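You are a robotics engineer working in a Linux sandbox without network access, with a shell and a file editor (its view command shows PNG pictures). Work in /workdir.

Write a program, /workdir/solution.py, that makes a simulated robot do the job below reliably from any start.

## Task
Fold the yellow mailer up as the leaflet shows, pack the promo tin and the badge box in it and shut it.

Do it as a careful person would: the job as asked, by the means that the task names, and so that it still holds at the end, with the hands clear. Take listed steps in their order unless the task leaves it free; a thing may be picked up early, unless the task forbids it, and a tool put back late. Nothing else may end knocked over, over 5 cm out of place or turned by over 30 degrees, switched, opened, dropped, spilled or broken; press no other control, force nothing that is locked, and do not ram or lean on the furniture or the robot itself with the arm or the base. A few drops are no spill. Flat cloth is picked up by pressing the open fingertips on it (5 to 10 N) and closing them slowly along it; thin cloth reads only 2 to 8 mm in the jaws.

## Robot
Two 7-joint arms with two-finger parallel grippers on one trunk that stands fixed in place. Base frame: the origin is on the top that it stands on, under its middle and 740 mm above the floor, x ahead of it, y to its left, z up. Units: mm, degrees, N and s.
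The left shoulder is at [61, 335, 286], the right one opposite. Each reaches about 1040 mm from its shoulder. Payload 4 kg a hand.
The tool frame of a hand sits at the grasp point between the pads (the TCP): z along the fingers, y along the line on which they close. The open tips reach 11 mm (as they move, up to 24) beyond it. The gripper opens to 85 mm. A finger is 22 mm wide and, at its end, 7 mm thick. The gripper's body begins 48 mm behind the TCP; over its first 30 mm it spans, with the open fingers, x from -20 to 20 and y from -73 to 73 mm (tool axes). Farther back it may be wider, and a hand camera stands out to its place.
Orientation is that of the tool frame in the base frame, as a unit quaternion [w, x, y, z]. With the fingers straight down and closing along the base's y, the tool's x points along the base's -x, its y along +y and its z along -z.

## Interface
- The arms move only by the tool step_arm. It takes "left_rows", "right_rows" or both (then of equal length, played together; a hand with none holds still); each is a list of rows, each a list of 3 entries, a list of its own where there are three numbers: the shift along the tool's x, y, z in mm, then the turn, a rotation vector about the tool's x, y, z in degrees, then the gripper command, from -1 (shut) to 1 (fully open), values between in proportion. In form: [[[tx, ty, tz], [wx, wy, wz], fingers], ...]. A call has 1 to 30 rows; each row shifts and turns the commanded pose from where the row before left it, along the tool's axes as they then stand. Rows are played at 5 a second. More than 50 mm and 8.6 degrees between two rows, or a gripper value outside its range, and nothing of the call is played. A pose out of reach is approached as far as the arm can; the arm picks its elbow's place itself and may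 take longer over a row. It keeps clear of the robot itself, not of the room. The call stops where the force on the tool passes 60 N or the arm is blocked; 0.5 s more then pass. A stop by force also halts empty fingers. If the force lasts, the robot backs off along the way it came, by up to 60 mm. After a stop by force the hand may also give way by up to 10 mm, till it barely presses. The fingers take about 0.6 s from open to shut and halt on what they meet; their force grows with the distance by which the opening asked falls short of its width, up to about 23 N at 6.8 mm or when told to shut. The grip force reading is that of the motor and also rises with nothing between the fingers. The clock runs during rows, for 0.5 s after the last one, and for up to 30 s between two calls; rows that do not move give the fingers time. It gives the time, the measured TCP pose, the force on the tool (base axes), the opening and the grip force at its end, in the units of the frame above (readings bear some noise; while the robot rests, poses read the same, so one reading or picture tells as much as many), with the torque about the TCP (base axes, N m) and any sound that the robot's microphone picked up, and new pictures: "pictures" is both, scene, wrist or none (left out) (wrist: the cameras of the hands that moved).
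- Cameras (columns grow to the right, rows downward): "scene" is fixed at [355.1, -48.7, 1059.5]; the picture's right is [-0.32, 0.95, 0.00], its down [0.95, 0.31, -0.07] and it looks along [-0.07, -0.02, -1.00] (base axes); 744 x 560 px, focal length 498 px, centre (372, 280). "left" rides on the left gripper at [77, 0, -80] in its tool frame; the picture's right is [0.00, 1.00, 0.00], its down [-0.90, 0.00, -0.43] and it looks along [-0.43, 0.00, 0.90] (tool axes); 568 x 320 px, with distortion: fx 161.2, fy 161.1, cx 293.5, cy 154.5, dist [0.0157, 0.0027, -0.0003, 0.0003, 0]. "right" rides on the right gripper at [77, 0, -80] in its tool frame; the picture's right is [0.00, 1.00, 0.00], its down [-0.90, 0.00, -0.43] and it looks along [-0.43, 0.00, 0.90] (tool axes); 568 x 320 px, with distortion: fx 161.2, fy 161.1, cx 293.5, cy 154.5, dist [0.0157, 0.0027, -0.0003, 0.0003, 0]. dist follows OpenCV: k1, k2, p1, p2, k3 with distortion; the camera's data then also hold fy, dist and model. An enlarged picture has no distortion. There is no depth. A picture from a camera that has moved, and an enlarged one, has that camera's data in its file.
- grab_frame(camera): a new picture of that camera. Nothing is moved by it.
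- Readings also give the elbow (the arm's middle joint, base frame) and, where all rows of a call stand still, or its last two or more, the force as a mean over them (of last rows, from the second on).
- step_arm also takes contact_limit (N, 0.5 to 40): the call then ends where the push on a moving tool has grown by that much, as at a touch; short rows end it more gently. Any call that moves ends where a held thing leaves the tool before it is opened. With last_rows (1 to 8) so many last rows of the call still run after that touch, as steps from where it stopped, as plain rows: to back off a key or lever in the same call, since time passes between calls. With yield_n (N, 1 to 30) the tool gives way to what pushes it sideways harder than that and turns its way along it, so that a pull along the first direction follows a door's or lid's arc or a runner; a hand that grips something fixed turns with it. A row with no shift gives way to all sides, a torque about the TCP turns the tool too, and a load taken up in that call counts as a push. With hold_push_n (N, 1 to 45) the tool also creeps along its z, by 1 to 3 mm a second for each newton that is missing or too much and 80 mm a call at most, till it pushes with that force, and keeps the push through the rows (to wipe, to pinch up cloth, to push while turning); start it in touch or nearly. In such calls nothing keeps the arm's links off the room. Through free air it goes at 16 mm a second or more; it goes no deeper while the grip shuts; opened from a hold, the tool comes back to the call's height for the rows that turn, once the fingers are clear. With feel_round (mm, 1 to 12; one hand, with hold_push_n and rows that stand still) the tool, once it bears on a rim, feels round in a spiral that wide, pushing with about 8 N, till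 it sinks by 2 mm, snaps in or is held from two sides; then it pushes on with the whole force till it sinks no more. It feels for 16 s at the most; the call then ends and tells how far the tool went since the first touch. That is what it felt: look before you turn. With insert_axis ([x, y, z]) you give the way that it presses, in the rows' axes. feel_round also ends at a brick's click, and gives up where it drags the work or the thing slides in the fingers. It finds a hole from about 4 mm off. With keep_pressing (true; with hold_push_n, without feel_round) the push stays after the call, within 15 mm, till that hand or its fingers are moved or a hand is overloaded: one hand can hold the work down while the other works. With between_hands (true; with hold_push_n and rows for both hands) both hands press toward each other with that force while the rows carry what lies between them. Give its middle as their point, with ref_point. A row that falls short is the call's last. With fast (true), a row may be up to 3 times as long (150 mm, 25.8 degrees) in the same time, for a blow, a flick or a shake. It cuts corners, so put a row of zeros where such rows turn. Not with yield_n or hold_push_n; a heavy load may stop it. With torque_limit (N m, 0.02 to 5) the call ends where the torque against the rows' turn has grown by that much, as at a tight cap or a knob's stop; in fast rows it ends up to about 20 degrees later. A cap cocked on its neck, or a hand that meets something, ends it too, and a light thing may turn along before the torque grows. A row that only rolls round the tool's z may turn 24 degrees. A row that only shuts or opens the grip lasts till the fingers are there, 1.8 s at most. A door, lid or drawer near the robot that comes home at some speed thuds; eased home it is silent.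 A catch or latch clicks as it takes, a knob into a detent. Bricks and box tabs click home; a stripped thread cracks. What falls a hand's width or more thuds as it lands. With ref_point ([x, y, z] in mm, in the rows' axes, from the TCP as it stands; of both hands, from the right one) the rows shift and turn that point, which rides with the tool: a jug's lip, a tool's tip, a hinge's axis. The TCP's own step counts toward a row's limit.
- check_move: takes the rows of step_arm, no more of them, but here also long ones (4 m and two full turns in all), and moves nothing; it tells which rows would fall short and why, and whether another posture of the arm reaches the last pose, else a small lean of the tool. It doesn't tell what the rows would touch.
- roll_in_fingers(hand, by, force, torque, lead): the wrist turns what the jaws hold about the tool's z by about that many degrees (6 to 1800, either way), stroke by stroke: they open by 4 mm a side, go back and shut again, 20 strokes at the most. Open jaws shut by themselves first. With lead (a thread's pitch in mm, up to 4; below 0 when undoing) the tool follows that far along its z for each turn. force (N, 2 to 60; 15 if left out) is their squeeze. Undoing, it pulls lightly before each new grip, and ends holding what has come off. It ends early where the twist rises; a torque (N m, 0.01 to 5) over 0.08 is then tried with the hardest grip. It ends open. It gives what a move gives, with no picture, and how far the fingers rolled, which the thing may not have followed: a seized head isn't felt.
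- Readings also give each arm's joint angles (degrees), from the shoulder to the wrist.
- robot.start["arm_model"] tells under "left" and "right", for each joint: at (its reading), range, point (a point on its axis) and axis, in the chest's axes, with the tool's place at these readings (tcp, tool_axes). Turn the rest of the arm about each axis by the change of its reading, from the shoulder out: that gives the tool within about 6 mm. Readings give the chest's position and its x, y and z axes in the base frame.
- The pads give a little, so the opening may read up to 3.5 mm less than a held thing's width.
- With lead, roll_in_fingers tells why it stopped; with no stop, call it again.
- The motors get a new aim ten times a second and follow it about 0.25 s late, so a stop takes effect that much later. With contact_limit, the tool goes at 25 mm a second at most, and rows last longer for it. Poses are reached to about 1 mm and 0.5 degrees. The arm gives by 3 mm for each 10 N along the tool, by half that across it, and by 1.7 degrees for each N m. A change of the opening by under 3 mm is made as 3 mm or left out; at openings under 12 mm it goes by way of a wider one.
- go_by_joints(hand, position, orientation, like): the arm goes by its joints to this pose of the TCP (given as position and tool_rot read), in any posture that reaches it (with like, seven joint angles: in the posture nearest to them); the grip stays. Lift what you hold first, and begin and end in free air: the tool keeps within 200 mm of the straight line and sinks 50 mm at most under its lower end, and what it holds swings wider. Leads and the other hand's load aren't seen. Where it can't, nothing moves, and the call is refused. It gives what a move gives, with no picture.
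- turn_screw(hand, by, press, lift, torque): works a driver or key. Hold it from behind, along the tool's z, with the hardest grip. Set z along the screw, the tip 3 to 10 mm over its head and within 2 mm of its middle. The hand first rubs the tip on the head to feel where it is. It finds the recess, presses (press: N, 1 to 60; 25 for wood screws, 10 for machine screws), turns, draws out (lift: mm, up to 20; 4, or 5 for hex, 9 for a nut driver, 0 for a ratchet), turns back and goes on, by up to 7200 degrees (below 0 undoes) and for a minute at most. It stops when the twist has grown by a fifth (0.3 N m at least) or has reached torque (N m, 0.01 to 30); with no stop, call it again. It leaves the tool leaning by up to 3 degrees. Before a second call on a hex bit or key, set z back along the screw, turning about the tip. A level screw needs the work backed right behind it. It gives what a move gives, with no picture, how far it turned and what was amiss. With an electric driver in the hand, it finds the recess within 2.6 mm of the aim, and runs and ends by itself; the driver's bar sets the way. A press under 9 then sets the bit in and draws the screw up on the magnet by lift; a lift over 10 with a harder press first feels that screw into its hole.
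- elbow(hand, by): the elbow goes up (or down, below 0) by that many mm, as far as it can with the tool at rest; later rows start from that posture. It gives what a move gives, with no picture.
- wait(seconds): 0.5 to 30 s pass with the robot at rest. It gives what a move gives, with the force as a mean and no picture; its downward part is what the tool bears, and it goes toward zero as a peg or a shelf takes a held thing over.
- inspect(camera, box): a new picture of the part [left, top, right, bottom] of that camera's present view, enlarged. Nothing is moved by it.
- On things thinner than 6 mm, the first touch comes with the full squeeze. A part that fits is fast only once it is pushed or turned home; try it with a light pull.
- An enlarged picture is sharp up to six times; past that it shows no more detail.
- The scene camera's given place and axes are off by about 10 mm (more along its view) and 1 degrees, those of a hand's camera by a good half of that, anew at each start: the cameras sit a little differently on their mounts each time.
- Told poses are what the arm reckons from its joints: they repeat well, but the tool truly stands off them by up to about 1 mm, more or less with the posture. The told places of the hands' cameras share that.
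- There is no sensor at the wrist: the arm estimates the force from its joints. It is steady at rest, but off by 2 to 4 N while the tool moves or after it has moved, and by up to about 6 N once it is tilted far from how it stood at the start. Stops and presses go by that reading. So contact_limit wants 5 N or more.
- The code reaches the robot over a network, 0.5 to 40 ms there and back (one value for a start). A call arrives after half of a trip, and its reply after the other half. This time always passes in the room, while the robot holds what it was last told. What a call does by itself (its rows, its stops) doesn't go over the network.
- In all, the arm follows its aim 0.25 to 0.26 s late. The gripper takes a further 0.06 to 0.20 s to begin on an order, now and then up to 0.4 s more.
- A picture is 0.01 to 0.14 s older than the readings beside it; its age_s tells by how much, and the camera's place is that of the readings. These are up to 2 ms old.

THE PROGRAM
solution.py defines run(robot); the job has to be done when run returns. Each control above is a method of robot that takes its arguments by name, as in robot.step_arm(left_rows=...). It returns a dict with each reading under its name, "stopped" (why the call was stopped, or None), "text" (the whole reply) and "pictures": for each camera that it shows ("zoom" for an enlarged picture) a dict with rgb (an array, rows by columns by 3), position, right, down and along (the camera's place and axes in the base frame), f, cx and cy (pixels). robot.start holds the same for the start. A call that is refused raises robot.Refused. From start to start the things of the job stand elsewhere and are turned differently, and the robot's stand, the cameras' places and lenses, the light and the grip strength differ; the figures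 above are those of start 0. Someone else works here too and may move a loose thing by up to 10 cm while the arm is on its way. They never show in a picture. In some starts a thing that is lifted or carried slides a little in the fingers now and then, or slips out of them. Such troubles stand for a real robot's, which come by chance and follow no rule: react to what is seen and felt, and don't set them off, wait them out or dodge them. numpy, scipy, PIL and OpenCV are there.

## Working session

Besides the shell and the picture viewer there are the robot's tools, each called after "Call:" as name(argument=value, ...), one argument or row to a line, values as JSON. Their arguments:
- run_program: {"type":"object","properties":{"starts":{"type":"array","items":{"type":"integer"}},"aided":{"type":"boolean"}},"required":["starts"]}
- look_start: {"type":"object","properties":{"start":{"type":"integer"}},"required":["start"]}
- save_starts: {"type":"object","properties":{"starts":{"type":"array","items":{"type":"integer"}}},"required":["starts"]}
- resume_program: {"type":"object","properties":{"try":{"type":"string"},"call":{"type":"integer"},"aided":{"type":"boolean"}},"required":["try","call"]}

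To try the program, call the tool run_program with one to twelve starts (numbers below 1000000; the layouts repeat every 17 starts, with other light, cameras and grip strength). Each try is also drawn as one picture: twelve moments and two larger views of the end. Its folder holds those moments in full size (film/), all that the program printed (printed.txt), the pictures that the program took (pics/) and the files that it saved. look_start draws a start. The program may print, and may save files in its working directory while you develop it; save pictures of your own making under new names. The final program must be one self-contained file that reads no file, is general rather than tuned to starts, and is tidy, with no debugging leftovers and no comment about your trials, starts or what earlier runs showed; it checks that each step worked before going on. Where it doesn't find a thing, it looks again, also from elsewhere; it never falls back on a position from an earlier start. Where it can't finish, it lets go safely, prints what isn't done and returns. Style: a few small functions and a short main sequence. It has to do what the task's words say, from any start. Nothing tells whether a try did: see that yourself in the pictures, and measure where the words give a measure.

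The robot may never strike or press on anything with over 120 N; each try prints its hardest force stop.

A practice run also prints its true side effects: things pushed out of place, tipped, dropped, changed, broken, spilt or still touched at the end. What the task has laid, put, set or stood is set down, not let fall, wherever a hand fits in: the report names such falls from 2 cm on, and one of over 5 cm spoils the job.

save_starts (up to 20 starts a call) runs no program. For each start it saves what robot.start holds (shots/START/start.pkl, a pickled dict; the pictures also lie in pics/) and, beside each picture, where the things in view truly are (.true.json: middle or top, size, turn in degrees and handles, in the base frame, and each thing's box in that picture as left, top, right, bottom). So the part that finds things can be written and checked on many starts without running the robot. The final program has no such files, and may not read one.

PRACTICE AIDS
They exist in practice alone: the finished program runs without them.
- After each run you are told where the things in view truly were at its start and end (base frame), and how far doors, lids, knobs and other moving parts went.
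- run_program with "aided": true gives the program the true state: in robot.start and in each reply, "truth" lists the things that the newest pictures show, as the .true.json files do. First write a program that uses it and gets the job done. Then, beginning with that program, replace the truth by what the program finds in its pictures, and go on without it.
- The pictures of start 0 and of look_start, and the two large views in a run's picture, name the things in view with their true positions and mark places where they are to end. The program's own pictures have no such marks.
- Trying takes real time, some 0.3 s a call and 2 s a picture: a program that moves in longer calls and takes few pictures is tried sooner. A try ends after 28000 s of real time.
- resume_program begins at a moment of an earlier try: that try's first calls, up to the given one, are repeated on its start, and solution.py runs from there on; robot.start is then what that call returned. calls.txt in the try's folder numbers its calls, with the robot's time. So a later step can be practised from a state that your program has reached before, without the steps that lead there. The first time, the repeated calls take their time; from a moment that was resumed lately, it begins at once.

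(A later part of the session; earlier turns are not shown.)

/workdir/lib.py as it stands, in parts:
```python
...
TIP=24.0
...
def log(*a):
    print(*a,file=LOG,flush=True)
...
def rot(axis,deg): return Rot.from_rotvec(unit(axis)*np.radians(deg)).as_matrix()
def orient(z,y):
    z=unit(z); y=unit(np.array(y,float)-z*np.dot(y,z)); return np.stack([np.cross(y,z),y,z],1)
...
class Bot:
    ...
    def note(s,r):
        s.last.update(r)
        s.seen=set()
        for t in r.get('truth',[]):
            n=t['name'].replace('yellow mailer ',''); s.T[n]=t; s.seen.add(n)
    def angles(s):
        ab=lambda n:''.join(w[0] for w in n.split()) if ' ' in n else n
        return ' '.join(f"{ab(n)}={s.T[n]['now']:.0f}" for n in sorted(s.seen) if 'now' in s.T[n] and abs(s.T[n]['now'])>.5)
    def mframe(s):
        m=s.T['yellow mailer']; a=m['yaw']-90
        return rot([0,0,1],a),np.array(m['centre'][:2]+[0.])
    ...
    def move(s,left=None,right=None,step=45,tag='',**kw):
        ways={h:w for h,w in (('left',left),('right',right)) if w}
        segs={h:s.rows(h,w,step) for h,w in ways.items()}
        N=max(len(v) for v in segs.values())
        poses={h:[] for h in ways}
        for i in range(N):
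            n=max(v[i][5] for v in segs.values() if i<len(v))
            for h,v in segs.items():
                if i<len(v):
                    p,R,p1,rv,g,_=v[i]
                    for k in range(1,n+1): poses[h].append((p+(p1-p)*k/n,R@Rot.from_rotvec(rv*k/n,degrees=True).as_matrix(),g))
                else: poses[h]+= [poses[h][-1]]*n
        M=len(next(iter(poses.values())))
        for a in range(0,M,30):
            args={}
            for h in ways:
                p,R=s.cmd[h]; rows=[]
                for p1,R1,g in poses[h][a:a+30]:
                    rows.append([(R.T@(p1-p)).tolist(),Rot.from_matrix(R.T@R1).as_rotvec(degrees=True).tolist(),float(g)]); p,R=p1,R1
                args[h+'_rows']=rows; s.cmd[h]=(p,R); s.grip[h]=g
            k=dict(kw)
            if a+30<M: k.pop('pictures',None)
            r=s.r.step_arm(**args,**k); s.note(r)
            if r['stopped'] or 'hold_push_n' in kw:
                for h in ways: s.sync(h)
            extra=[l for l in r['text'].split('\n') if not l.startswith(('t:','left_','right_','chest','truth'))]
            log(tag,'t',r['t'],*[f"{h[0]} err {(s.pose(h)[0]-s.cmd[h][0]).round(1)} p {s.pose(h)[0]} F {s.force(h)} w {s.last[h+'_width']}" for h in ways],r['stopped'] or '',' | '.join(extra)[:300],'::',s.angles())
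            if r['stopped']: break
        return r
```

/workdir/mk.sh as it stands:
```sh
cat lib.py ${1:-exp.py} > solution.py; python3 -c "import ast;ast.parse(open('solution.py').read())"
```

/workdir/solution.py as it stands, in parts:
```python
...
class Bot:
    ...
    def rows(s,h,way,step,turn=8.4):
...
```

```bash
cd /workdir; grep -v -E '^(left_|right_|chest)' runs/003_start12/log.txt | cut -c1-330
```

```text
app t 2.2 l err [-0.8 -0.1  0.3] p [252.5 -28.5  34.9] F [ 1.4  0.  -0.1] w 0.0 r err [-0.2 -0.8 -0.1] p [ 344.3 -294.2  173.9] F [-0.9 -0.6  0.6] w 0.0  left joints allow a turn about the tool's z of: [150.0, -360.0] | right joints allow a turn about the tool's z of: [360.0, -70.0] :: 
t: 2.2
left joints allow a turn about the tool's z of: [150.0, -360.0]
right joints allow a turn about the tool's z of: [360.0, -70.0]
touch t 4.3 l err [0. 0. 0.] p [253.3 -28.7  26.4] F [2.  1.3 1.6] w 0.0 stopped in row 8 (left hand): the force on the tool changed by as much as was asked; the commanded pose now lies on the row's line, as far along as the tool got left joints allow a turn about the tool's z of: [150.0, -360.0] | stopped in row 8 (left hand): 
t: 4.3
left joints allow a turn about the tool's z of: [150.0, -360.0]
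stopped in row 8 (left hand): the force on the tool changed by as much as was asked; the commanded pose now lies on the row's line, as far along as the tool got
press t 5.8 l err [0. 0. 0.] p [253.4 -29.2  25.8] F [ 1.2  5.1 10. ] w 0.0  left joints allow a turn about the tool's z of: [150.0, -360.0] :: 
t: 5.8
left joints allow a turn about the tool's z of: [150.0, -360.0]
app t 7.2 r err [ 0.1 -0.4  0.1] p [ 345.9 -297.5   32.1] F [-0.1 -1.5  0.8] w 0.0  right joints allow a turn about the tool's z of: [360.0, -60.0] :: 
touch t 9.6 r err [0. 0. 0.] p [ 346.4 -297.7   23.9] F [-0.5 -1.   0.8] w 0.0 stopped in row 10 (right hand): the force on the tool changed by as much as was asked; the commanded pose now lies on the row's line, as far along as the tool got right joints allow a turn about the tool's z of: [360.0, -60.0] | stopped in row 10 (rig
still t 10.7 r err [0. 0. 0.] p [ 346.4 -297.7   23.9] F [-0.9 -0.9  0.6] w 0.0  right joints allow a turn about the tool's z of: [360.0, -60.0] :: 
still t 11.8 r err [0. 0. 0.] p [ 346.4 -297.7   23.9] F [-0.8 -1.   0.7] w 0.0  right joints allow a turn about the tool's z of: [360.0, -60.0] :: 
up t 12.5 r err [-0.3 -0.1  0.3] p [ 345.5 -297.2   25.1] F [-0.7 -0.6  0.8] w 0.0  right joints allow a turn about the tool's z of: [360.0, -60.0] :: 
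in -233 t 13.4 r err [-0.6  0.   0.1] p [ 344.3 -294.3   24.9] F [-0.1 -0.1 -0.3] w 0.0  right joints allow a turn about the tool's z of: [360.0, -60.0] :: 
in -232 t 14.3 r err [-0.2 -0.9  0.1] p [ 344.3 -294.3   24.9] F [ 0.1  0.  -0.3] w 0.0  right joints allow a turn about the tool's z of: [360.0, -60.0] :: 
in -231 t 15.2 r err [-0.  -0.7  0.2] p [ 344.2 -293.1   25. ] F [-0.6 -0.6 -0.4] w 0.0  right joints allow a turn about the tool's z of: [360.0, -60.0] :: 
in -230 t 16.1 r err [-0.2 -1.3  0.2] p [ 343.7 -292.8   25. ] F [ 0.  -1.7 -1.3] w 0.0  right joints allow a turn about the tool's z of: [360.0, -60.0] :: 
in -229.5 t 17.0 r err [-0.1 -1.5  0.2] p [ 343.6 -292.5   25. ] F [ 0.4 -3.4 -1.4] w 0.0  right joints allow a turn about the tool's z of: [360.0, -60.0] :: 
arc 5 t 18.1 r err [-0.2 -1.  -0.5] p [ 343.4 -291.5   35.6] F [-0.9 -3.9 -0.8] w 0.0  right joints allow a turn about the tool's z of: [360.0, -60.0] :: liw=2 low=2 lwt=2
arc 10 t 19.2 r err [-0.6 -0.8  0.1] p [ 342.5 -289.9   47.5] F [ 0.1 -3.5 -0.4] w 0.0  right joints allow a turn about the tool's z of: [360.0, -60.0] :: liw=5 low=5 lwt=5
arc 15 t 20.3 r err [-0.9 -0.4  0.3] p [ 341.4 -287.2   58.7] F [-0.1 -2.7 -0.3] w 0.0  right joints allow a turn about the tool's z of: [360.0, -60.0] :: liw=6 low=9 lwt=6
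arc 20 t 21.4 r err [ 0.2 -0.6  0.2] p [ 341.4 -284.2   69.5] F [-2.3  0.3 -0.7] w 0.0  right joints allow a turn about the tool's z of: [360.0, -60.0] :: 
arc 30 t 23.2 r err [-0.4 -0.8 -0.4] p [ 337.6 -275.3   89.4] F [-1.8 -1.7 -1.1] w 0.0  right joints allow a turn about the tool's z of: [360.0, -70.0] :: 
arc 40 t 24.9 r err [-0.4 -0.7 -0.2] p [ 333.4 -262.9  108.2] F [-1.5 -1.  -1.9] w 0.0  right joints allow a turn about the tool's z of: [360.0, -80.0] :: 
arc 50 t 26.6 r err [-0.2 -0.6  0.3] p [ 328.4 -247.7  124.7] F [-1.6 -0.9 -0.8] w 0.0  right joints allow a turn about the tool's z of: [360.0, -90.0] :: 
arc 60 t 28.3 r err [-0.7 -0.2  0.4] p [ 321.9 -229.7  137.8] F [-0.5 -0.4  0. ] w 0.0  right joints allow a turn about the tool's z of: [360.0, -90.0] :: 
away t 29.4 r err [-0.4 -0.3  0.5] p [ 354.7 -324.4  157.9] F [-1.2  0.8 -1. ] w 0.0  right joints allow a turn about the tool's z of: [360.0, -70.0] :: 
t: 33.0
still t 33.6 r err [-0.7  0.2  0.4] p [ 354.4 -323.9  157.8] F [-1.   0.6 -0.8] w 0.0  right joints allow a turn about the tool's z of: [360.0, -70.0] :: 
```

View /workdir/runs/003_start12/film.png

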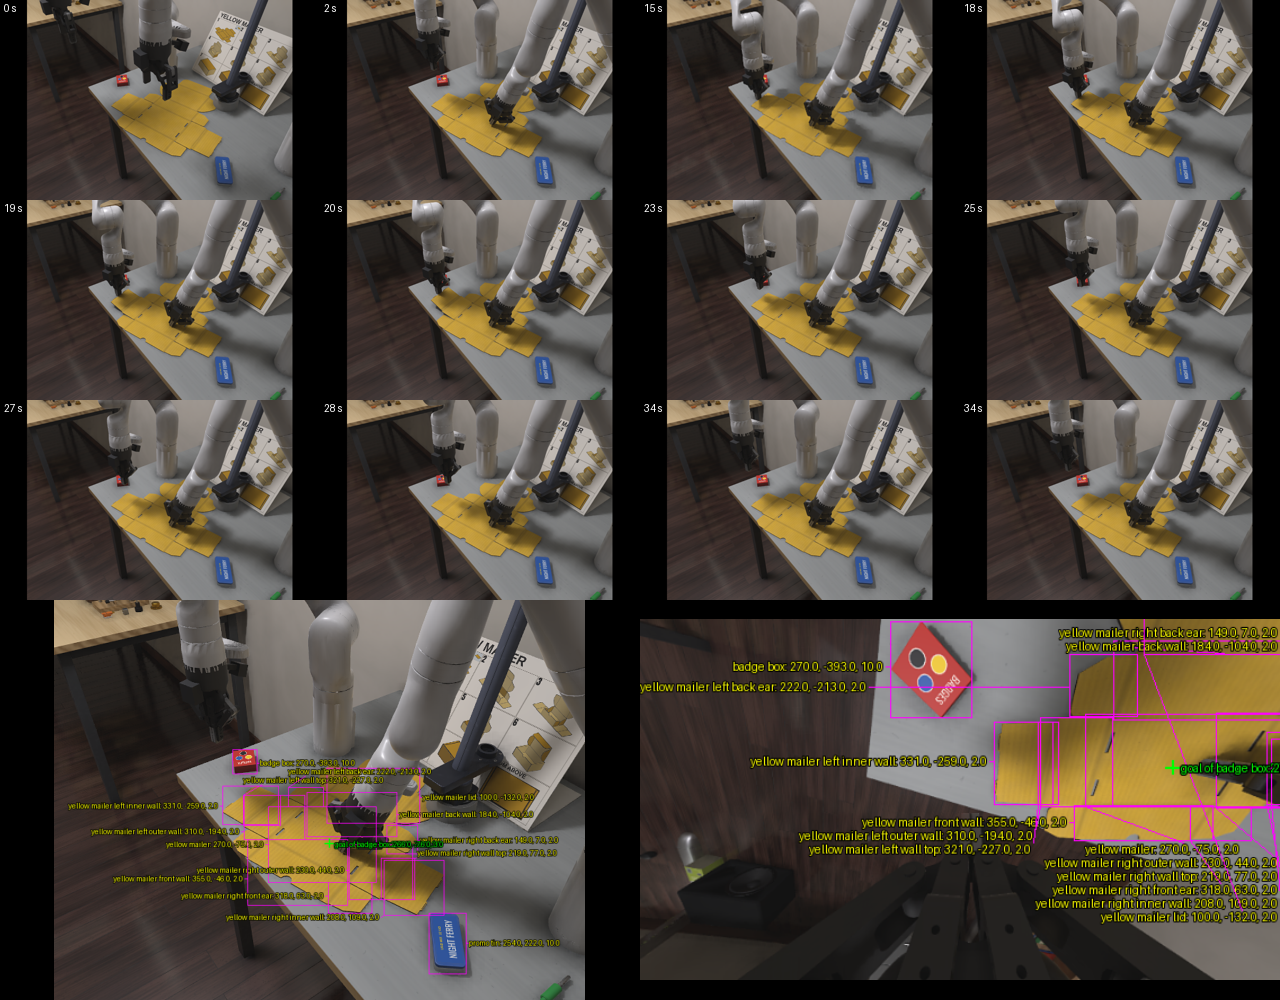

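```bash
cd /workdir; python3 - <<'E'
s=open('lib.py').read()
s=s.replace("""if not l.startswith(('t:','left_','right_','chest','truth'))]""","""if not l.startswith(('t:','left_','right_','chest','truth','stopped in')) and 'joints allow' not in l and 'picture' not in l]""")
s=s.replace("r['stopped'] or '',","(r['stopped'] or '')[:75],")
s=s.replace("'::',s.angles())","f'::{len(s.seen)}',s.angles())")
open('lib.py','w').write(s)
E
cat > exp.py <<'E'
def run(robot):
    b=Bot(robot); M,c=b.mframe()
    W=lambda x,y,z:c+M@np.array([x,y,z],float)
    def tip(x,y,z,R,g=-1,n=1): 
        R=M@R; return (W(x,y,z)-R[:,2]*TIP,R,g,n)
    RL=rot([1,0,0],-25)@rot([0,1,0],-10)@orient([0,0,-1],[1,0,0])
    RR=orient([0,0,-1],[0,-1,0])   # camera toward +X
    RR=orient([0,0,-1],[0,1,0])
    b.move(left=[tip(-30,70,120,RL),tip(-30,70,12,RL)],right=[tip(140,-55,150,RR)],tag='app',pictures='scene')
    b.move(left=[tip(-30,70,-5,RL)],step=2,contact_limit=6,tag='touch')
    b.move(left=[(*b.cmd['left'],-1,5)],hold_push_n=15,keep_pressing=True,tag='press')
    Y=-55
    b.move(right=[tip(140,Y,8,RR)],tag='app')
    b.move(right=[tip(138,Y,0.8,RR)],step=2,tag='app')
    for x in (134,133,132,131):
        b.move(right=[tip(x,Y,0.8,RR,-1,2)],tag=f'in {x}')
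    def arc(a,r=61): return tip(59+r*np.cos(np.radians(a))+11,Y,0.8+r*np.sin(np.radians(a)),RR)
    b.move(right=[arc(a) for a in range(0,31,5)],step=4,tag=f'arc 30',pictures='scene')
    b.move(right=[arc(a) for a in range(35,46,5)],step=4,tag=f'arc 45')
    def push(a,r=42):
        a=np.radians(a); return tip(59+r*np.cos(a)+11+1.5,Y,1.5+r*np.sin(a),RR)
    b.move(right=[push(a) for a in range(60,91,5)],step=4,tag=f'arc 90',pictures='scene')
    b.move(right=[push(a) for a in range(85,50,-5)],step=4,tag=f'back 55',pictures='scene')
    robot.wait(seconds=5)
    b.move(right=[push(55)],tag='still',pictures='scene')
    b.move(right=[push(a) for a in range(50,25,-5)],step=4,tag=f'back 30',pictures='scene')
    for top in (105,120,140,160):
        def push2(a,r=50):
            a=np.radians(a); return tip(59+r*np.cos(a)+11+1.5,Y,1.5+r*np.sin(a)+(0 if a<np.pi/2 else -1.5*np.cos(a)),RR)
        b.move(right=[push2(a) for a in range(35,top+1,5)],step=6,tag=f'arc {top}',pictures='scene')
        b.move(right=[push2(a) for a in range(top,30,-5)],step=6,tag=f'back',pictures='scene')
    robot.wait(seconds=20)
    b.move(right=[push2(35)],tag='still',pictures='scene')
E
sh mk.sh
```

```text
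(no output)
```

Call:
run_program(
  starts=[3],
  aided=true,
)

```text
start 3: the program ran to its end; ended at 92 s after 26 calls; force stops 0; side effects: mailer is still touched; picture: runs/004_start3/film.png
truly, at the start (base frame, mm): yellow mailer middle [228.0, -77.0, 2.0], turned 103.0 degrees; promo tin middle [152.0, 239.0, 10.0], turned -137.0 degrees; yellow mailer inside top [224.0, -78.0, 3.0], turned 103.0 degrees; badge box middle [205.0, -372.0, 10.0], turned -47.0 degrees; yellow mailer right front ear middle [288.0, 57.0, 2.0], turned to -0.0 degrees (shut 90.0, open 0.0); yellow mailer front wall middle [316.0, -56.0, 2.0], turned to 0.0 degrees (shut 90.0, open 0.0); yellow mailer left front ear middle [342.0, -169.0, 2.0], turned to -0.0 degrees (shut 90.0, open 0.0); yellow mailer right outer wall middle [199.0, 45.0, 2.0], turned to -0.0 degrees (shut 90.0, open 0.0); yellow mailer right wall top middle [191.0, 79.0, 2.0], turned to 0.0 degrees (shut 90.0, open 0.0); yellow mailer right inner wall middle [183.0, 112.0, 2.0], turned to 0.0 degrees (shut 90.0, open 0.0); yellow mailer left inner wall middle [273.0, -266.0, 2.0], turned to 0.0 degrees (shut 90.0, open 0.0); yellow mailer left outer wall middle [257.0, -198.0, 2.0], turned to -0.0 degrees (shut 90.0, open 0.0); yellow mailer left wall top middle [265.0, -232.0, 2.0], turned to 0.0 degrees (shut 90.0, open 0.0); yellow mailer right back ear middle [114.0, 15.0, 2.0], turned to 0.0 degrees (shut 90.0, open 0.0); yellow mailer back wall middle [140.0, -98.0, 2.0], turned to -0.0 degrees (shut 90.0, open 0.0)
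truly, at the end (base frame, mm): yellow mailer middle [228.0, -80.0, 2.0], turned 102.0 degrees; promo tin middle [152.0, 239.0, 10.0], turned -137.0 degrees; yellow mailer inside top [224.0, -81.0, 3.0], turned 102.0 degrees; yellow mailer right outer wall middle [202.0, 42.0, 2.0], turned to 0.0 degrees (shut 90.0, open 0.0); yellow mailer front wall middle [316.0, -61.0, 2.0], turned to 0.9 degrees (shut 90.0, open 0.0); yellow mailer right back ear middle [116.0, 14.0, 2.0], turned to 0.0 degrees (shut 90.0, open 0.0); yellow mailer left front ear middle [340.0, -175.0, 2.0], turned to -0.0 degrees (shut 90.0, open 0.0); yellow mailer back wall middle [140.0, -100.0, 2.0], turned to 0.0 degrees (shut 90.0, open 0.0); yellow mailer right wall top middle [194.0, 76.0, 2.0], turned to -0.0 degrees (shut 90.0, open 0.0); yellow mailer right inner wall middle [187.0, 109.0, 2.0], turned to -0.0 degrees (shut 90.0, open 0.0); yellow mailer right front ear middle [291.0, 52.0, 2.0], turned to -0.0 degrees (shut 90.0, open 0.0); yellow mailer left outer wall middle [255.0, -203.0, 2.0], turned to -0.0 degrees (shut 90.0, open 0.0); yellow mailer right lid wing middle [30.0, -16.0, 2.0], turned to 0.0 degrees (shut 90.0, open 0.0); yellow mailer lid middle [53.0, -119.0, 2.0], turned to -0.0 degrees (shut 90.0, open 0.0); yellow mailer left wall top middle [262.0, -237.0, 2.0], turned to -0.0 degrees (shut 90.0, open 0.0); yellow mailer left inner wall middle [269.0, -270.0, 2.0], turned to -0.0 degrees (shut 90.0, open 0.0)
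truly, parts that move: yellow mailer right front ear turns from 90 (shut) to 0 (open) degrees: -0 at the start, -0 to -0 on the way, -0 at the end; yellow mailer front wall turns from 90 (shut) to 0 (open) degrees: 0 at the start, 0 to 1 on the way, 0.9 at the end; yellow mailer left front ear turns from 90 (shut) to 0 (open) degrees: -0 at the start, -0 to -0 on the way, -0 at the end; yellow mailer right outer wall turns from 90 (shut) to 0 (open) degrees: -0 at the start, -0 to -0 on the way, 0 at the end; yellow mailer right wall top turns from 90 (shut) to 0 (open) degrees: 0 at the start, 0 to 0 on the way, -0 at the end; yellow mailer right inner wall turns from 90 (shut) to 0 (open) degrees: 0 at the start, 0 to 0 on the way, -0 at the end; yellow mailer left inner wall turns from 90 (shut) to 0 (open) degrees: 0 at the start, 0 to 0 on the way, -0 at the end; yellow mailer left outer wall turns from 90 (shut) to 0 (open) degrees: -0 at the start, -0 to 0.1 on the way, -0 at the end
```

```bash
cd /workdir; cat $(ls -d runs/* | tail -1)/log.txt | cut -c1-250
```

```text
app t 6.0 l err [-0.2 -1.9 25.1] p [176.5  -8.6  58.5] F [0.5 1.2 0.1] w 0.0 r err [ 0.  -0.5 -0.5] p [376.8 -99.6 173.5] F [-0.7 -0.1 -1.2] w 0.0  left hand out of reach, approached as far as the arm can: row 13 (row 13: joint 4 at its end (1 is at 
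touch t 8.5 l err [ 0.2 -2.8 24.4] p [176.9  -9.5  40.8] F [ 1.6  0.9 -0.3] w 0.0   ::16 
press t 10.0 l err [0. 0. 0.] p [181.6 -16.   28.7] F [-1.7  4.9 13.4] w 0.0   ::16 
app t 11.3 r err [ 0.1 -0.3 -0.5] p [376.9 -99.4  31.5] F [-0.8 -0.3  0.2] w 0.0   ::16 
app t 12.6 r err [ 0.5  0.4 -0.1] p [375.3 -99.1  24.7] F [-0.4 -0.7 -0.5] w 0.0   ::16 
in 134 t 13.6 r err [ 0.5  0.4 -0.4] p [ 371.4 -100.    24.4] F [ 0.5  0.6 -1.2] w 0.0   ::16 
in 133 t 14.4 r err [ 0.8 -0.1 -0.2] p [ 370.8 -100.8   24.6] F [ 2.7 -0.2 -1. ] w 0.0   ::16 
in 132 t 15.4 r err [ 1.3 -0.6 -0.2] p [ 370.3 -101.5   24.6] F [ 3.7  0.1 -0.7] w 0.0   ::16 
in 131 t 16.3 r err [ 2.1 -0.2  0. ] p [ 370.1 -101.3   24.8] F [ 5.1 -0.2 -0.4] w 0.0   ::16 
arc 30 t 19.4 r err [0.5 0.2 0.6] p [ 360.6 -102.8   55.9] F [ 0.6 -0.3 -2.1] w 0.0   ::16 fw=1
arc 45 t 21.1 r err [ 1.  -0.5 -0. ] p [ 351.6 -105.6   67.9] F [ 0.  -0.8 -1.7] w 0.0   ::16 fw=1
arc 90 t 24.0 r err [0.3 0.  0.4] p [ 310.3 -114.5   67.9] F [-0.1 -0.2 -1.1] w 0.0   ::16 fw=1
back 55 t 25.9 r err [ 1.   0.1 -0.3] p [ 334.5 -109.    59.6] F [-2.  -0.5 -0.4] w 0.0   ::16 fw=1
still t 32.1 r err [ 0.8 -0.  -0.1] p [ 334.3 -109.1   59.8] F [-2.1 -0.5 -0.4] w 0.0   ::16 fw=1
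back 30 t 33.7 r err [ 1.1  0.2 -0.3] p [ 346.6 -106.1   46.2] F [-0.7 -0.4  0.5] w 0.0   ::16 fw=1
arc 105 t 37.4 r err [0.7 0.3 0.2] p [ 298.1 -117.1   74.4] F [ 0.  -0.4 -0.4] w 0.0   ::16 fw=1
back t 40.9 r err [ 1.2 -0.2 -0.4] p [ 351.1 -105.5   53.8] F [-0.9 -1.2 -0.2] w 0.0   ::16 fw=1
arc 120 t 45.0 r err [ 0.4  0.2 -0.2] p [ 286.1 -119.9   69.4] F [ 0.4 -0.3 -0.9] w 0.0   ::16 fw=1
back t 49.2 r err [ 1.2 -0.4 -0.2] p [ 351.1 -105.7   54. ] F [-1.1  0.5 -0.1] w 0.0   ::16 fw=1
arc 140 t 54.1 r err [ 0.5 -0.5  0.2] p [ 273.2 -123.6   59. ] F [ 1.1 -0.2 -0.2] w 0.0   ::16 fw=1
back t 59.0 r err [ 0.9 -0.1 -0.2] p [ 350.8 -105.4   54. ] F [-1.1  0.6  0.6] w 0.0   ::16 fw=1
arc 160 t 64.7 r err [ 0.6 -0.2  0.2] p [ 264.9 -125.3   44.2] F [ 0.4 -0.1  0.4] w 0.0   ::16 fw=1
back t 70.5 r err [ 0.8  0.5 -0.1] p [ 350.7 -104.8   54.1] F [-0.3  0.1 -1.1] w 0.0   ::16 fw=1
still t 91.7 r err [ 0.8  0.5 -0.1] p [ 350.7 -104.8   54.1] F [-0.4  0.2 -1.2] w 0.0   ::16 fw=1
```

```bash
cd /workdir; cat >> lib.py <<'E'
def proj(p,P):
    d=np.array(P,float)-p['position']; z=d@np.array(p['along'])
    return p['cx']+p['f']*(d@np.array(p['right']))/z, p['cy']+p['f']*(d@np.array(p['down']))/z
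def zoom(b,P,half=62,cam='scene'):
    u,v=proj(b.r.start['pictures'][cam] if cam=='scene' and 'scene' in b.r.start.get('pictures',{}) else b.r.grab_frame(camera=cam)['pictures'][cam],P)
    w,h=(744,560) if cam=='scene' else (568,320)
    u=min(max(u,half),w-half); hh=half*h/w; v=min(max(v,hh),h-hh)
    r=b.r.inspect(camera=cam,box=[int(u-half),int(v-hh),int(u+half),int(v+hh)]); b.note(r); return r
E
cat > exp.py <<'E'
def run(robot):
    b=Bot(robot); M,c=b.mframe()
    W=lambda x,y,z:c+M@np.array([x,y,z],float)
    def tip(x,y,z,R,g=-1,n=1): 
        R=M@R; return (W(x,y,z)-R[:,2]*TIP,R,g,n)
    RL=rot([1,0,0],-15)@rot([0,1,0],-5)@orient([0,0,-1],[0,1,0])
    RR=rot([1,0,0],10)@orient([0,0,-1],[-1,0,0])
    RR=orient([0,0,-1],[1,0,0])
    b.move(left=[tip(-35,40,120,RL),tip(-35,40,12,RL)],right=[tip(140,-50,150,RR)],tag='app',pictures='scene')
    b.move(left=[tip(-35,40,-5,RL)],step=2,contact_limit=6,tag='touch')
    b.move(left=[(*b.cmd['left'],-1,5)],hold_push_n=25,keep_pressing=True,tag='press')
    Y=-50
    b.move(right=[tip(140,Y,8,RR)],tag='app')
    b.move(right=[tip(136,Y,0.6,RR)],step=2,tag='app')
    for x in (131,130,129,128):
        b.move(right=[tip(x,Y,0.6,RR,-1,2)],tag=f'in {x}')
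    zoom(b,W(125,Y,10))
    def arc(a,r=62): return tip(59+r*np.cos(np.radians(a))+7,Y,0.6+r*np.sin(np.radians(a)),RR)
    for a in (1,2,3,5,8,12,20,30):
        b.move(right=[arc(a)],step=2,tag=f'arc {a}')
    zoom(b,W(125,Y,10))
    if b.T['front wall']['now']<20: return
    b.move(right=[arc(a) for a in range(35,46,5)],step=4,tag=f'arc 45')
    def push(a,r=42):
        a=np.radians(a); return tip(59+r*np.cos(a)+8+1.5,Y,1.5+r*np.sin(a),RR)
    b.move(right=[push(a) for a in range(60,91,5)],step=4,tag=f'arc 90',pictures='scene')
    b.move(right=[push(a) for a in range(85,50,-5)],step=4,tag=f'back 55',pictures='scene')
    robot.wait(seconds=5)
    b.move(right=[push(55)],tag='still')
    b.move(right=[push(a) for a in range(50,25,-5)],step=4,tag=f'back 30',pictures='scene')
    for top in (105,120,140):
        def push2(a,r=50):
            a=np.radians(a); return tip(59+r*np.cos(a)+8+1.5,Y,1.5+r*np.sin(a)+(0 if a<np.pi/2 else -1.5*np.cos(a)),RR)
        b.move(right=[push2(a) for a in range(35,top+1,5)],step=6,tag=f'arc {top}')
        b.move(right=[push2(a) for a in range(top,30,-5)],step=6,tag=f'back')
    robot.wait(seconds=20)
    b.move(right=[push2(35)],tag='still',pictures='scene')
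E
sh mk.sh
cat > last.sh <<'E'
cat $(ls -d runs/* | tail -1)/log.txt | cut -c1-${1:-220}
E
cat > sheet.py <<'E'
import sys,glob
from PIL import Image,ImageDraw
# usage: sheet.py run-glob pattern [cols] [width] [slice]
run=sorted(glob.glob('runs/'+sys.argv[1]))[-1]
fs=sorted(f for p in sys.argv[2].split(',') for f in glob.glob(run+'/'+p))
cols=int(sys.argv[3]) if len(sys.argv)>3 else 3; w=int(sys.argv[4]) if len(sys.argv)>4 else 560
if len(sys.argv)>5: fs=eval('fs['+sys.argv[5]+']')
ims=[Image.open(f).convert('RGB') for f in fs]; ims=[i.resize((w,int(w*i.size[1]/i.size[0])),Image.LANCZOS) for i in ims]
h=max(i.size[1] for i in ims)
S=Image.new('RGB',(w*min(cols,len(ims)),h*((len(ims)+cols-1)//cols)))
for k,i in enumerate(ims):
    ImageDraw.Draw(i).text((3,3),fs[k].split('/')[-1],fill=(0,255,0)); S.paste(i,(k%cols*w,k//cols*h))
S.save('pics/s.png'); print(run,len(ims),S.size)
E
```

```text
(no output)
```

Call:
run_program(
  starts=[3],
  aided=true,
)

```text
start 3: the program ran to its end; ended at 20 s after 19 calls; force stops 0; side effects: none; picture: runs/005_start3/film.png
truly, at the start (base frame, mm): yellow mailer middle [228.0, -77.0, 2.0], turned 103.0 degrees; promo tin middle [152.0, 239.0, 10.0], turned -137.0 degrees; yellow mailer inside top [224.0, -78.0, 3.0], turned 103.0 degrees; badge box middle [205.0, -372.0, 10.0], turned -47.0 degrees; yellow mailer right front ear middle [288.0, 57.0, 2.0], turned to -0.0 degrees (shut 90.0, open 0.0); yellow mailer front wall middle [316.0, -56.0, 2.0], turned to 0.0 degrees (shut 90.0, open 0.0); yellow mailer left front ear middle [342.0, -169.0, 2.0], turned to -0.0 degrees (shut 90.0, open 0.0); yellow mailer right outer wall middle [199.0, 45.0, 2.0], turned to -0.0 degrees (shut 90.0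, open 0.0); yellow mailer right wall top middle [191.0, 79.0, 2.0], turned to 0.0 degrees (shut 90.0, open 0.0); yellow mailer right inner wall middle [183.0, 112.0, 2.0], turned to 0.0 degrees (shut 90.0, open 0.0); yellow mailer left inner wall middle [273.0, -266.0, 2.0], turned to 0.0 degrees (shut 90.0, open 0.0); yellow mailer left outer wall middle [257.0, -198.0, 2.0], turned to -0.0 degrees (shut 90.0, open 0.0); yellow mailer left wall top middle [265.0, -232.0, 2.0], turned to 0.0 degrees (shut 90.0, open 0.0); yellow mailer right back ear middle [114.0, 15.0, 2.0], turned to 0.0 degrees (shut 90.0, open 0.0); yellow mailer back wall middle [140.0, -98.0, 2.0], turned to -0.0 degrees (shut 90.0, open 0.0)
truly, at the end (base frame, mm): yellow mailer middle [228.0, -77.0, 2.0], turned 103.0 degrees; promo tin middle [152.0, 239.0, 10.0], turned -137.0 degrees; yellow mailer inside top [224.0, -78.0, 3.0], turned 103.0 degrees; badge box middle [205.0, -372.0, 10.0], turned -47.0 degrees; yellow mailer front wall middle [316.0, -56.0, 2.0], turned to 0.0 degrees (shut 90.0, open 0.0); yellow mailer right front ear middle [288.0, 57.0, 2.0], turned to -0.0 degrees (shut 90.0, open 0.0); yellow mailer left front ear middle [342.0, -169.0, 2.0], turned to -0.0 degrees (shut 90.0, open 0.0); yellow mailer right outer wall middle [199.0, 45.0, 2.0], turned to -0.0 degrees (shut 90.0, open 0.0); yellow mailer left inner wall middle [273.0, -266.0, 2.0], turned to 0.0 degrees (shut 90.0, open 0.0); yellow mailer right wall top middle [191.0, 79.0, 2.0], turned to 0.0 degrees (shut 90.0, open 0.0); yellow mailer left wall top middle [265.0, -232.0, 2.0], turned to 0.0 degrees (shut 90.0, open 0.0); yellow mailer left outer wall middle [257.0, -198.0, 2.0], turned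 to -0.0 degrees (shut 90.0, open 0.0); yellow mailer right inner wall middle [183.0, 112.0, 2.0], turned to 0.0 degrees (shut 90.0, open 0.0); yellow mailer right back ear middle [114.0, 15.0, 2.0], turned to 0.0 degrees (shut 90.0, open 0.0); yellow mailer back wall middle [140.0, -98.0, 2.0], turned to -0.0 degrees (shut 90.0, open 0.0); yellow mailer left back ear middle [168.0, -211.0, 2.0], turned to 0.0 degrees (shut 90.0, open 0.0)
truly, parts that move: yellow mailer right front ear turns from 90 (shut) to 0 (open) degrees: -0 at the start, -0 to -0 on the way, -0 at the end; yellow mailer front wall turns from 90 (shut) to 0 (open) degrees: 0 at the start, 0 to 0 on the way, 0 at the end; yellow mailer left front ear turns from 90 (shut) to 0 (open) degrees: -0 at the start, -0 to -0 on the way, -0 at the end; yellow mailer right outer wall turns from 90 (shut) to 0 (open) degrees: -0 at the start, -0 to -0 on the way, -0 at the end; yellow mailer right wall top turns from 90 (shut) to 0 (open) degrees: 0 at the start, 0 to 0 on the way, 0 at the end; yellow mailer right inner wall turns from 90 (shut) to 0 (open) degrees: 0 at the start, 0 to 0 on the way, 0 at the end; yellow mailer left inner wall turns from 90 (shut) to 0 (open) degrees: 0 at the start, 0 to 0 on the way, 0 at the end; yellow mailer left outer wall turns from 90 (shut) to 0 (open) degrees: -0 at the start, -0 to -0 on the way, -0 at the end
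```

```bash
cd /workdir; sh last.sh; python3 sheet.py '*' 'pics/*zoom.png' 2 600
```

```text
app t 1.7 l err [137.9  46.1 167.6] p [319.4   5.8 202.7] F [2.1 0.  0.9] w 0.0 r err [  74.5 -151.4   60.6] p [ 450.2 -245.6  234.6] F [-0.6 -0.3 -1.2] w 0.0  right hand out of reach, approached as far as the arm can: r
touch t 4.1 l err [137.4  48.4 167.5] p [318.9   8.1 185.6] F [ 0.2 -0.6  1.6] w 0.0   ::16 
press t 5.6 l err [0. 0. 0.] p [320.3   4.6 157.1] F [0.2 0.8 1.2] w 0.0   ::16 
app t 7.0 r err [  74.3 -151.6   60.5] p [ 450.  -245.8   92.5] F [-0.8 -0.1 -0.5] w 0.0   ::16 
app t 8.5 r err [  76.3 -154.2   60. ] p [ 448.1 -249.3   84.6] F [-0.8  0.3  0.4] w 0.0   ::16 
in 131 t 9.4 r err [  78.1 -157.1   61. ] p [ 445.  -253.3   85.6] F [-0.1  0.5 -1.4] w 0.0   ::16 
in 130 t 10.3 r err [  78.5 -157.2   61. ] p [ 444.4 -253.7   85.6] F [ 0.3 -0.6 -1.2] w 0.0   ::16 
in 129 t 11.3 r err [  79.  -157.8   60.7] p [ 443.9 -254.5   85.3] F [ 0.1  0.  -1. ] w 0.0   ::16 
in 128 t 12.2 r err [  78.8 -158.3   60.5] p [ 442.8 -255.2   85.1] F [-0.3 -0.2 -0.3] w 0.0   ::16 
arc 1 t 12.9 r err [  79.3 -158.3   60.6] p [ 443.3 -255.2   86.3] F [ 0.1  0.7 -1.2] w 0.0   ::16 
arc 2 t 13.6 r err [  79.3 -158.5   60.7] p [ 443.2 -255.4   87.5] F [-0.5  0.5 -1.5] w 0.0   ::16 
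arc 3 t 14.3 r err [  79.4 -158.2   60.7] p [ 443.3 -255.1   88.5] F [-0.5  0.5 -2.4] w 0.0   ::16 
arc 5 t 15.2 r err [  79.4 -158.4   60.9] p [ 443.1 -255.4   90.9] F [-0.8  0.5 -2.3] w 0.0   ::16 
arc 8 t 16.1 r err [  79.5 -158.3   61.1] p [ 442.9 -255.4   94.3] F [-1.2 -0.5 -1.6] w 0.0   ::16 
arc 12 t 17.2 r err [  79.7 -159.1   60.3] p [ 442.3 -256.3   97.8] F [-0.9  0.  -1.6] w 0.0   ::16 
arc 20 t 18.7 r err [  80.3 -160.6   60.6] p [ 440.6 -258.4  106.4] F [ 0.  -0.4 -2. ] w 0.0   ::16 
arc 30 t 20.4 r err [  81.5 -162.7   60.7] p [ 437.4 -261.5  116.3] F [-0.5 -0.6 -1.1] w 0.0   ::16 
runs/005_start3 2 (1200, 451)
```

View /workdir/pics/s.png

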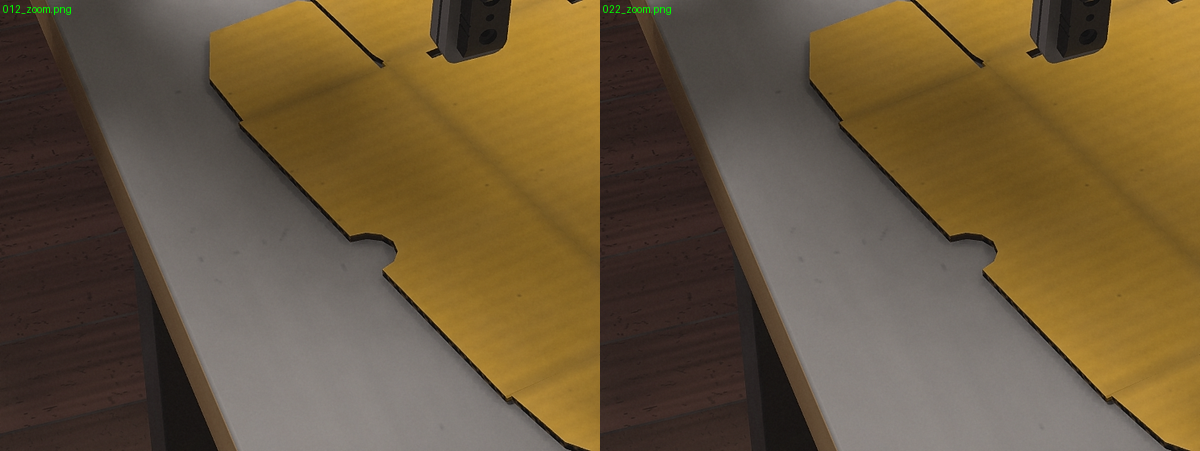

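```bash
cd /workdir; grep -o 'right hand out of reach.*' runs/005_start3/log.txt | head -1; cat > lib.py <<'E'
import numpy as np
from scipy.spatial.transform import Rotation as Rot
HANDS=('left','right')
TIP=24.0
LOG=open('log.txt','w')
def log(*a):
    print(*a,file=LOG,flush=True)
def unit(v):
    v=np.array(v,float); return v/np.linalg.norm(v)
def rot(axis,deg): return Rot.from_rotvec(unit(axis)*np.radians(deg)).as_matrix()
def rz(d): return rot([0,0,1],d)
def qmat(q): return Rot.from_quat([q[1],q[2],q[3],q[0]]).as_matrix()
def mquat(R):
    q=Rot.from_matrix(R).as_quat(); return [float(q[3]),float(q[0]),float(q[1]),float(q[2])]
DOWN=np.diag([1.,-1.,-1.])
def sind(a): return np.sin(np.radians(a))
def cosd(a): return np.cos(np.radians(a))
# state: tip x,y,z, yaw of camera side, lean x, lean y (wrist leans toward)
def tomat(s): return Rot.from_rotvec([-s[5],s[4],0],degrees=True).as_matrix()@rz(s[3])@DOWN
def topose(s):
    R=tomat(s); return np.array(s[:3])-TIP*R[:,2],R
def tostate(p,R,near):
    up=-R[:,2]; a=np.degrees(np.arccos(np.clip(up[2],-1,1))); l=up[:2]/max(np.linalg.norm(up[:2]),1e-9)*a
    Q=Rot.from_rotvec([-l[1],l[0],0],degrees=True).as_matrix().T@R
    yaw=np.degrees(np.arctan2(Q[1,0],Q[0,0])); yaw=(yaw-near+180)%360-180+near
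    return np.array([*(p+TIP*R[:,2]),yaw,*l])
class Short(Exception): pass
class Bot:
    def __init__(s,robot):
        s.r=robot; s.last=dict(robot.start); s.cmd={}; s.grip={}
        for h in HANDS:
            j=s.last[h+'_joint angles']; p,R=s.pose(h); d=p-np.array([61,335 if h=='left' else -335,0])
            s.cmd[h]=tostate(p,R,np.degrees(np.arctan2(d[1],d[0]))-j[6]); w=s.last[h+'_width']; s.grip[h]=1.0 if w>80 else -1.0 if w<6 else w/42.5-1
        s.T={}; s.note(robot.start); s.M=np.eye(3); s.c=np.zeros(3); s.a=0
    def pose(s,h): return np.array(s.last[h+'_position'],float),qmat(s.last[h+'_tool_rot'])
    def state(s,h): return tostate(*s.pose(h),s.cmd[h][3])
    def force(s,h): return np.array(s.last[h+'_wrist_force'],float)
    def sync(s,h): s.cmd[h]=s.state(h)
    def note(s,r):
        s.last.update(r)
        s.seen=set()
        for t in r.get('truth',[]):
            n=t['name'].replace('yellow mailer ',''); s.T[n]=t; s.seen.add(n)
    def angles(s):
        ab=lambda n:''.join(w[0] for w in n.split()) if ' ' in n else n
        o=' '.join(f"{ab(n)}={s.T[n]['now']:.0f}" for n in sorted(s.seen) if 'now' in s.T[n] and abs(s.T[n]['now'])>.5)
        if 'yellow mailer' in s.seen:
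            m=s.T['yellow mailer']; d=s.L(m['centre']); o+=f" M[{d[0]:.0f},{d[1]:.0f},{d[2]:.0f}|{(m['yaw']-90-s.a+90)%180-90:.0f}|{m['tilt']}]"
        return o
    def true_frame(s):
        m=s.T['yellow mailer']; a=m['yaw']-90
        s.set_frame(m['centre'][:2],a)
    def set_frame(s,c,a): s.a=a; s.M=rz(a); s.c=np.array([c[0],c[1],0.])
    def W(s,*p): return s.c+s.M@np.array(p,float)
    def L(s,p): return s.M.T@(np.array(p,float)-s.c)
    def at(s,x,y,z,yaw,lx=0,ly=0,g=None,n=1):
        l=s.M@np.array([lx,ly,0.]); return (np.array([*s.W(x,y,z),yaw+s.a,l[0],l[1]]),g,n)
    def local(s,st):
        l=s.M.T@np.array([st[4],st[5],0]); return np.array([*s.L(st[:3]),st[3]-s.a,l[0],l[1]])
    def here(s,h,dx=0,dy=0,dz=0,g=None,n=1):
        st=s.cmd[h].copy(); st[:3]+=s.M@np.array([dx,dy,dz],float); return (st,g,n)
    def move(s,left=None,right=None,step=40,turn=7.5,tag='',**kw):
        ways={h:w for h,w in (('left',left),('right',right)) if w}
        N=max(len(w) for w in ways.values())
        cur={h:(s.cmd[h],s.grip[h]) for h in ways}; poses={h:[] for h in ways}
        for i in range(N):
            n=1
            for h,w in ways.items():
                if i<len(w):
                    d=w[i][0]-cur[h][0]
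                    n=max(n,w[i][2],int(np.ceil(np.linalg.norm(d[:3])/step-1e-6)),int(np.ceil(np.linalg.norm(d[3:])/turn)))
            for h,w in ways.items():
                st,g=(w[i][0],cur[h][1] if w[i][1] is None else w[i][1]) if i<len(w) else cur[h]
                poses[h]+=[(cur[h][0]+(st-cur[h][0])*k/n,g) for k in range(1,n+1)]; cur[h]=(st,g)
        M=len(next(iter(poses.values())))
        for a in range(0,M,30):
            args={}
            for h in ways:
                p,R=topose(s.cmd[h]); rows=[]
                for st,g in poses[h][a:a+30]:
                    p1,R1=topose(st)
                    rows.append([(R.T@(p1-p)).tolist(),Rot.from_matrix(R.T@R1).as_rotvec(degrees=True).tolist(),float(g)]); p,R=p1,R1
                args[h+'_rows']=rows; s.cmd[h]=st.copy(); s.grip[h]=g
            k=dict(kw)
            if a+30<M: k.pop('pictures',None)
            r=s.r.step_arm(**args,**k); s.note(r)
            short='out of reach' in r['text']
            if r['stopped'] or 'hold_push_n' in kw or short:
                for h in ways: s.sync(h)
            extra=[l for l in r['text'].split('\n') if not l.startswith(('t:','left_','right_','chest','truth','stopped in')) and 'joints allow' not in l and 'picture' not in l]
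            f=lambda v:'['+' '.join(f'{x:.1f}' for x in v)+']'
            if a+30>=M or r['stopped'] or short or extra:
                log(tag,f"t{r['t']:.0f}",*[f"{h[0].upper()}{f(s.L(s.state(h)[:3]))} F{f(s.M.T@s.force(h))}"+(f" w{s.last[h+'_width']}" if s.grip[h]>-1 or s.last[h+'_width']>.5 else '') for h in ways],(r['stopped'] or '')[8:70],' | '.join(extra)[:500],s.angles())
            if short: raise Short(tag)
            if r['stopped']: break
        return r
    def press(s,h,n):
        st=s.cmd[h].copy(); st[:3]+=tomat(st)[:,2]*25
        s.move(**{h:[(st,None,1)]},step=2,contact_limit=6,tag='touch')
        s.move(**{h:[s.here(h,n=5)]},hold_push_n=n,keep_pressing=True,tag='press')
def proj(p,P):
    d=np.array(P,float)-p['position']; z=d@np.array(p['along'])
    return p['cx']+p['f']*(d@np.array(p['right']))/z, p['cy']+p['f']*(d@np.array(p['down']))/z
def zoom(b,P,half=62,cam='scene'):
    u,v=proj(b.r.start['pictures'][cam] if cam=='scene' and 'scene' in b.r.start.get('pictures',{}) else b.r.grab_frame(camera=cam)['pictures'][cam],P)
    w,h=(744,560) if cam=='scene' else (568,320)
    u=min(max(u,half),w-half); hh=half*h/w; v=min(max(v,hh),h-hh)
    r=b.r.inspect(camera=cam,box=[int(u-half),int(v-hh),int(u+half),int(v+hh)]); return r
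E
cat > exp.py <<'E'
def run(robot):
    b=Bot(robot); b.true_frame(); at=b.at
    log(b.cmd)
    Y=-50
    L=lambda z:at(-35,40,z,-180,-5,15,-1)
    R=lambda x,z,n=1:at(x,Y,z,90,5*0,0,-1,n)
    R=lambda x,z,n=1:at(x,Y,z,-90,0,0,-1,n)
    b.move(left=[L(120),L(12)],right=[R(140,150)],tag='app',pictures='scene')
    b.press('left',25)
    b.move(right=[R(140,8)],tag='app')
    b.move(right=[R(136,0.6)],step=2,tag='app')
    for x in (131,130,129,128):
        b.move(right=[R(x,0.6,2)],tag=f'in {x}')
    zoom(b,b.W(125,Y,10))
    def arc(a,r=62): return R(59+r*cosd(a)+7,0.6+r*sind(a))
    for a in (1,2,3,5,8,12,20,30):
        b.move(right=[arc(a)],step=2,tag=f'arc {a}')
    zoom(b,b.W(125,Y,10))
    if b.T['front wall']['now']<20: return
    b.move(right=[arc(a) for a in range(35,46,5)],step=4,tag=f'arc 45')
    def push(a,r=50): return R(59+r*cosd(a)+9.5,1.5+r*sind(a)+(0 if a<90 else -1.5*cosd(a)))
    for top in (60,90,105,120,140):
        b.move(right=[push(a) for a in range(50,top+1,5)],step=6,tag=f'arc {top}')
        b.move(right=[push(a) for a in range(top,20,-5)],step=6,tag=f'back')
        if b.T['front wall']['now']<15: return
    robot.wait(seconds=20)
    b.move(right=[push(25)],tag='still',pictures='scene')
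E
sh mk.sh
```

```text
right hand out of reach, approached as far as the arm can: row 5 (row 5: the arm would meet the other arm; short by 4.0 mm and 1.0 degrees) ::16 
```

Call:
run_program(
  starts=[3],
  aided=true,
)

```text
start 3: the program crashed; ended at 2 s after 1 calls; force stops 0; side effects: none; picture: runs/006_start3/film.png
truly, at the start (base frame, mm): yellow mailer middle [228.0, -77.0, 2.0], turned 103.0 degrees; promo tin middle [152.0, 239.0, 10.0], turned -137.0 degrees; yellow mailer inside top [224.0, -78.0, 3.0], turned 103.0 degrees; badge box middle [205.0, -372.0, 10.0], turned -47.0 degrees; yellow mailer right front ear middle [288.0, 57.0, 2.0], turned to -0.0 degrees (shut 90.0, open 0.0); yellow mailer front wall middle [316.0, -56.0, 2.0], turned to 0.0 degrees (shut 90.0, open 0.0); yellow mailer left front ear middle [342.0, -169.0, 2.0], turned to -0.0 degrees (shut 90.0, open 0.0); yellow mailer right outer wall middle [199.0, 45.0, 2.0], turned to -0.0 degrees (shut 90.0, open 0.0); yellow mailer right wall top middle [191.0, 79.0, 2.0], turned to 0.0 degrees (shut 90.0, open 0.0); yellow mailer right inner wall middle [183.0, 112.0, 2.0], turned to 0.0 degrees (shut 90.0, open 0.0); yellow mailer left inner wall middle [273.0, -266.0, 2.0], turned to 0.0 degrees (shut 90.0, open 0.0); yellow mailer left outer wall middle [257.0, -198.0, 2.0], turned to -0.0 degrees (shut 90.0, open 0.0); yellow mailer left wall top middle [265.0, -232.0, 2.0], turned to 0.0 degrees (shut 90.0, open 0.0); yellow mailer right back ear middle [114.0, 15.0, 2.0], turned to 0.0 degrees (shut 90.0, open 0.0); yellow mailer back wall middle [140.0, -98.0, 2.0], turned to -0.0 degrees (shut 90.0, open 0.0)
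truly, at the end (base frame, mm): yellow mailer middle [228.0, -77.0, 2.0], turned 103.0 degrees; promo tin middle [152.0, 239.0, 10.0], turned -137.0 degrees; yellow mailer inside top [224.0, -78.0, 3.0], turned 103.0 degrees; badge box middle [205.0, -372.0, 10.0], turned -47.0 degrees; yellow mailer right front ear middle [288.0, 57.0, 2.0], turned to -0.0 degrees (shut 90.0, open 0.0); yellow mailer front wall middle [316.0, -56.0, 2.0], turned to 0.0 degrees (shut 90.0, open 0.0); yellow mailer right outer wall middle [199.0, 45.0, 2.0], turned to -0.0 degrees (shut 90.0, open 0.0); yellow mailer right wall top middle [191.0, 79.0, 2.0], turned to 0.0 degrees (shut 90.0, open 0.0); yellow mailer left front ear middle [342.0, -169.0, 2.0], turned to -0.0 degrees (shut 90.0, open 0.0); yellow mailer right inner wall middle [183.0, 112.0, 2.0], turned to 0.0 degrees (shut 90.0, open 0.0); yellow mailer left inner wall middle [273.0, -266.0, 2.0], turned to 0.0 degrees (shut 90.0, open 0.0); yellow mailer left outer wall middle [257.0, -198.0, 2.0], turned to -0.0 degrees (shut 90.0, open 0.0); yellow mailer right back ear middle [114.0, 15.0, 2.0], turned to 0.0 degrees (shut 90.0, open 0.0); yellow mailer left wall top middle [265.0, -232.0, 2.0], turned to 0.0 degrees (shut 90.0, open 0.0); yellow mailer back wall middle [140.0, -98.0, 2.0], turned to -0.0 degrees (shut 90.0, open 0.0); yellow mailer left back ear middle [168.0, -211.0, 2.0], turned to 0.0 degrees (shut 90.0, open 0.0)
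truly, parts that move: yellow mailer right front ear turns from 90 (shut) to 0 (open) degrees: -0 at the start, -0 to -0 on the way, -0 at the end; yellow mailer front wall turns from 90 (shut) to 0 (open) degrees: 0 at the start, 0 to 0 on the way, 0 at the end; yellow mailer left front ear turns from 90 (shut) to 0 (open) degrees: -0 at the start, -0 to -0 on the way, -0 at the end; yellow mailer right outer wall turns from 90 (shut) to 0 (open) degrees: -0 at the start, -0 to -0 on the way, -0 at the end; yellow mailer right wall top turns from 90 (shut) to 0 (open) degrees: 0 at the start, 0 to 0 on the way, 0 at the end; yellow mailer right inner wall turns from 90 (shut) to 0 (open) degrees: 0 at the start, 0 to 0 on the way, 0 at the end; yellow mailer left inner wall turns from 90 (shut) to 0 (open) degrees: 0 at the start, 0 to 0 on the way, 0 at the end; yellow mailer left outer wall turns from 90 (shut) to 0 (open) degrees: -0 at the start, -0 to -0 on the way, -0 at the end
Traceback (most recent call last):
  File "solution.py", line 116, in run
    b.move(left=[L(120),L(12)],right=[R(140,150)],tag='app',pictures='scene')
    ~~~~~~^^^^^^^^^^^^^^^^^^^^^^^^^^^^^^^^^^^^^^^^^^^^^^^^^^^^^^^^^^^^^^^^^^^
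  File "solution.py", line 94, in move
    if short: raise Short(tag)
              ^^^^^^^^^^^^^^^^
<run_path>.Short: app
```

```bash
cd /workdir; sh last.sh; python3 sheet.py '*' 'pics/*zoom.png' 2 600
```

```text
{'left': array([ 456.8,   50.3,  236.1, -180. ,   -0. ,   -0. ]), 'right': array([ 5.21048000e+02, -3.89848000e+02,  2.68200096e+02,  1.80000000e+02,
       -1.14591483e-01,  1.14591483e-01])}
app t2 L[177.4 64.9 206.6] F[1.5 -0.7 -0.1] R[197.3 -297.8 240.2] F[-1.3 -0.3 -0.7]  right hand out of reach, approached as far as the arm can: row 9 (row 9: joint 6, 7 at its end (1 is at the shoulder); short by 10.0 mmTraceback (most recent call last):
  File "/workdir/sheet.py", line 9, in <module>
    h=max(i.size[1] for i in ims)
ValueError: max() iterable argument is empty
```

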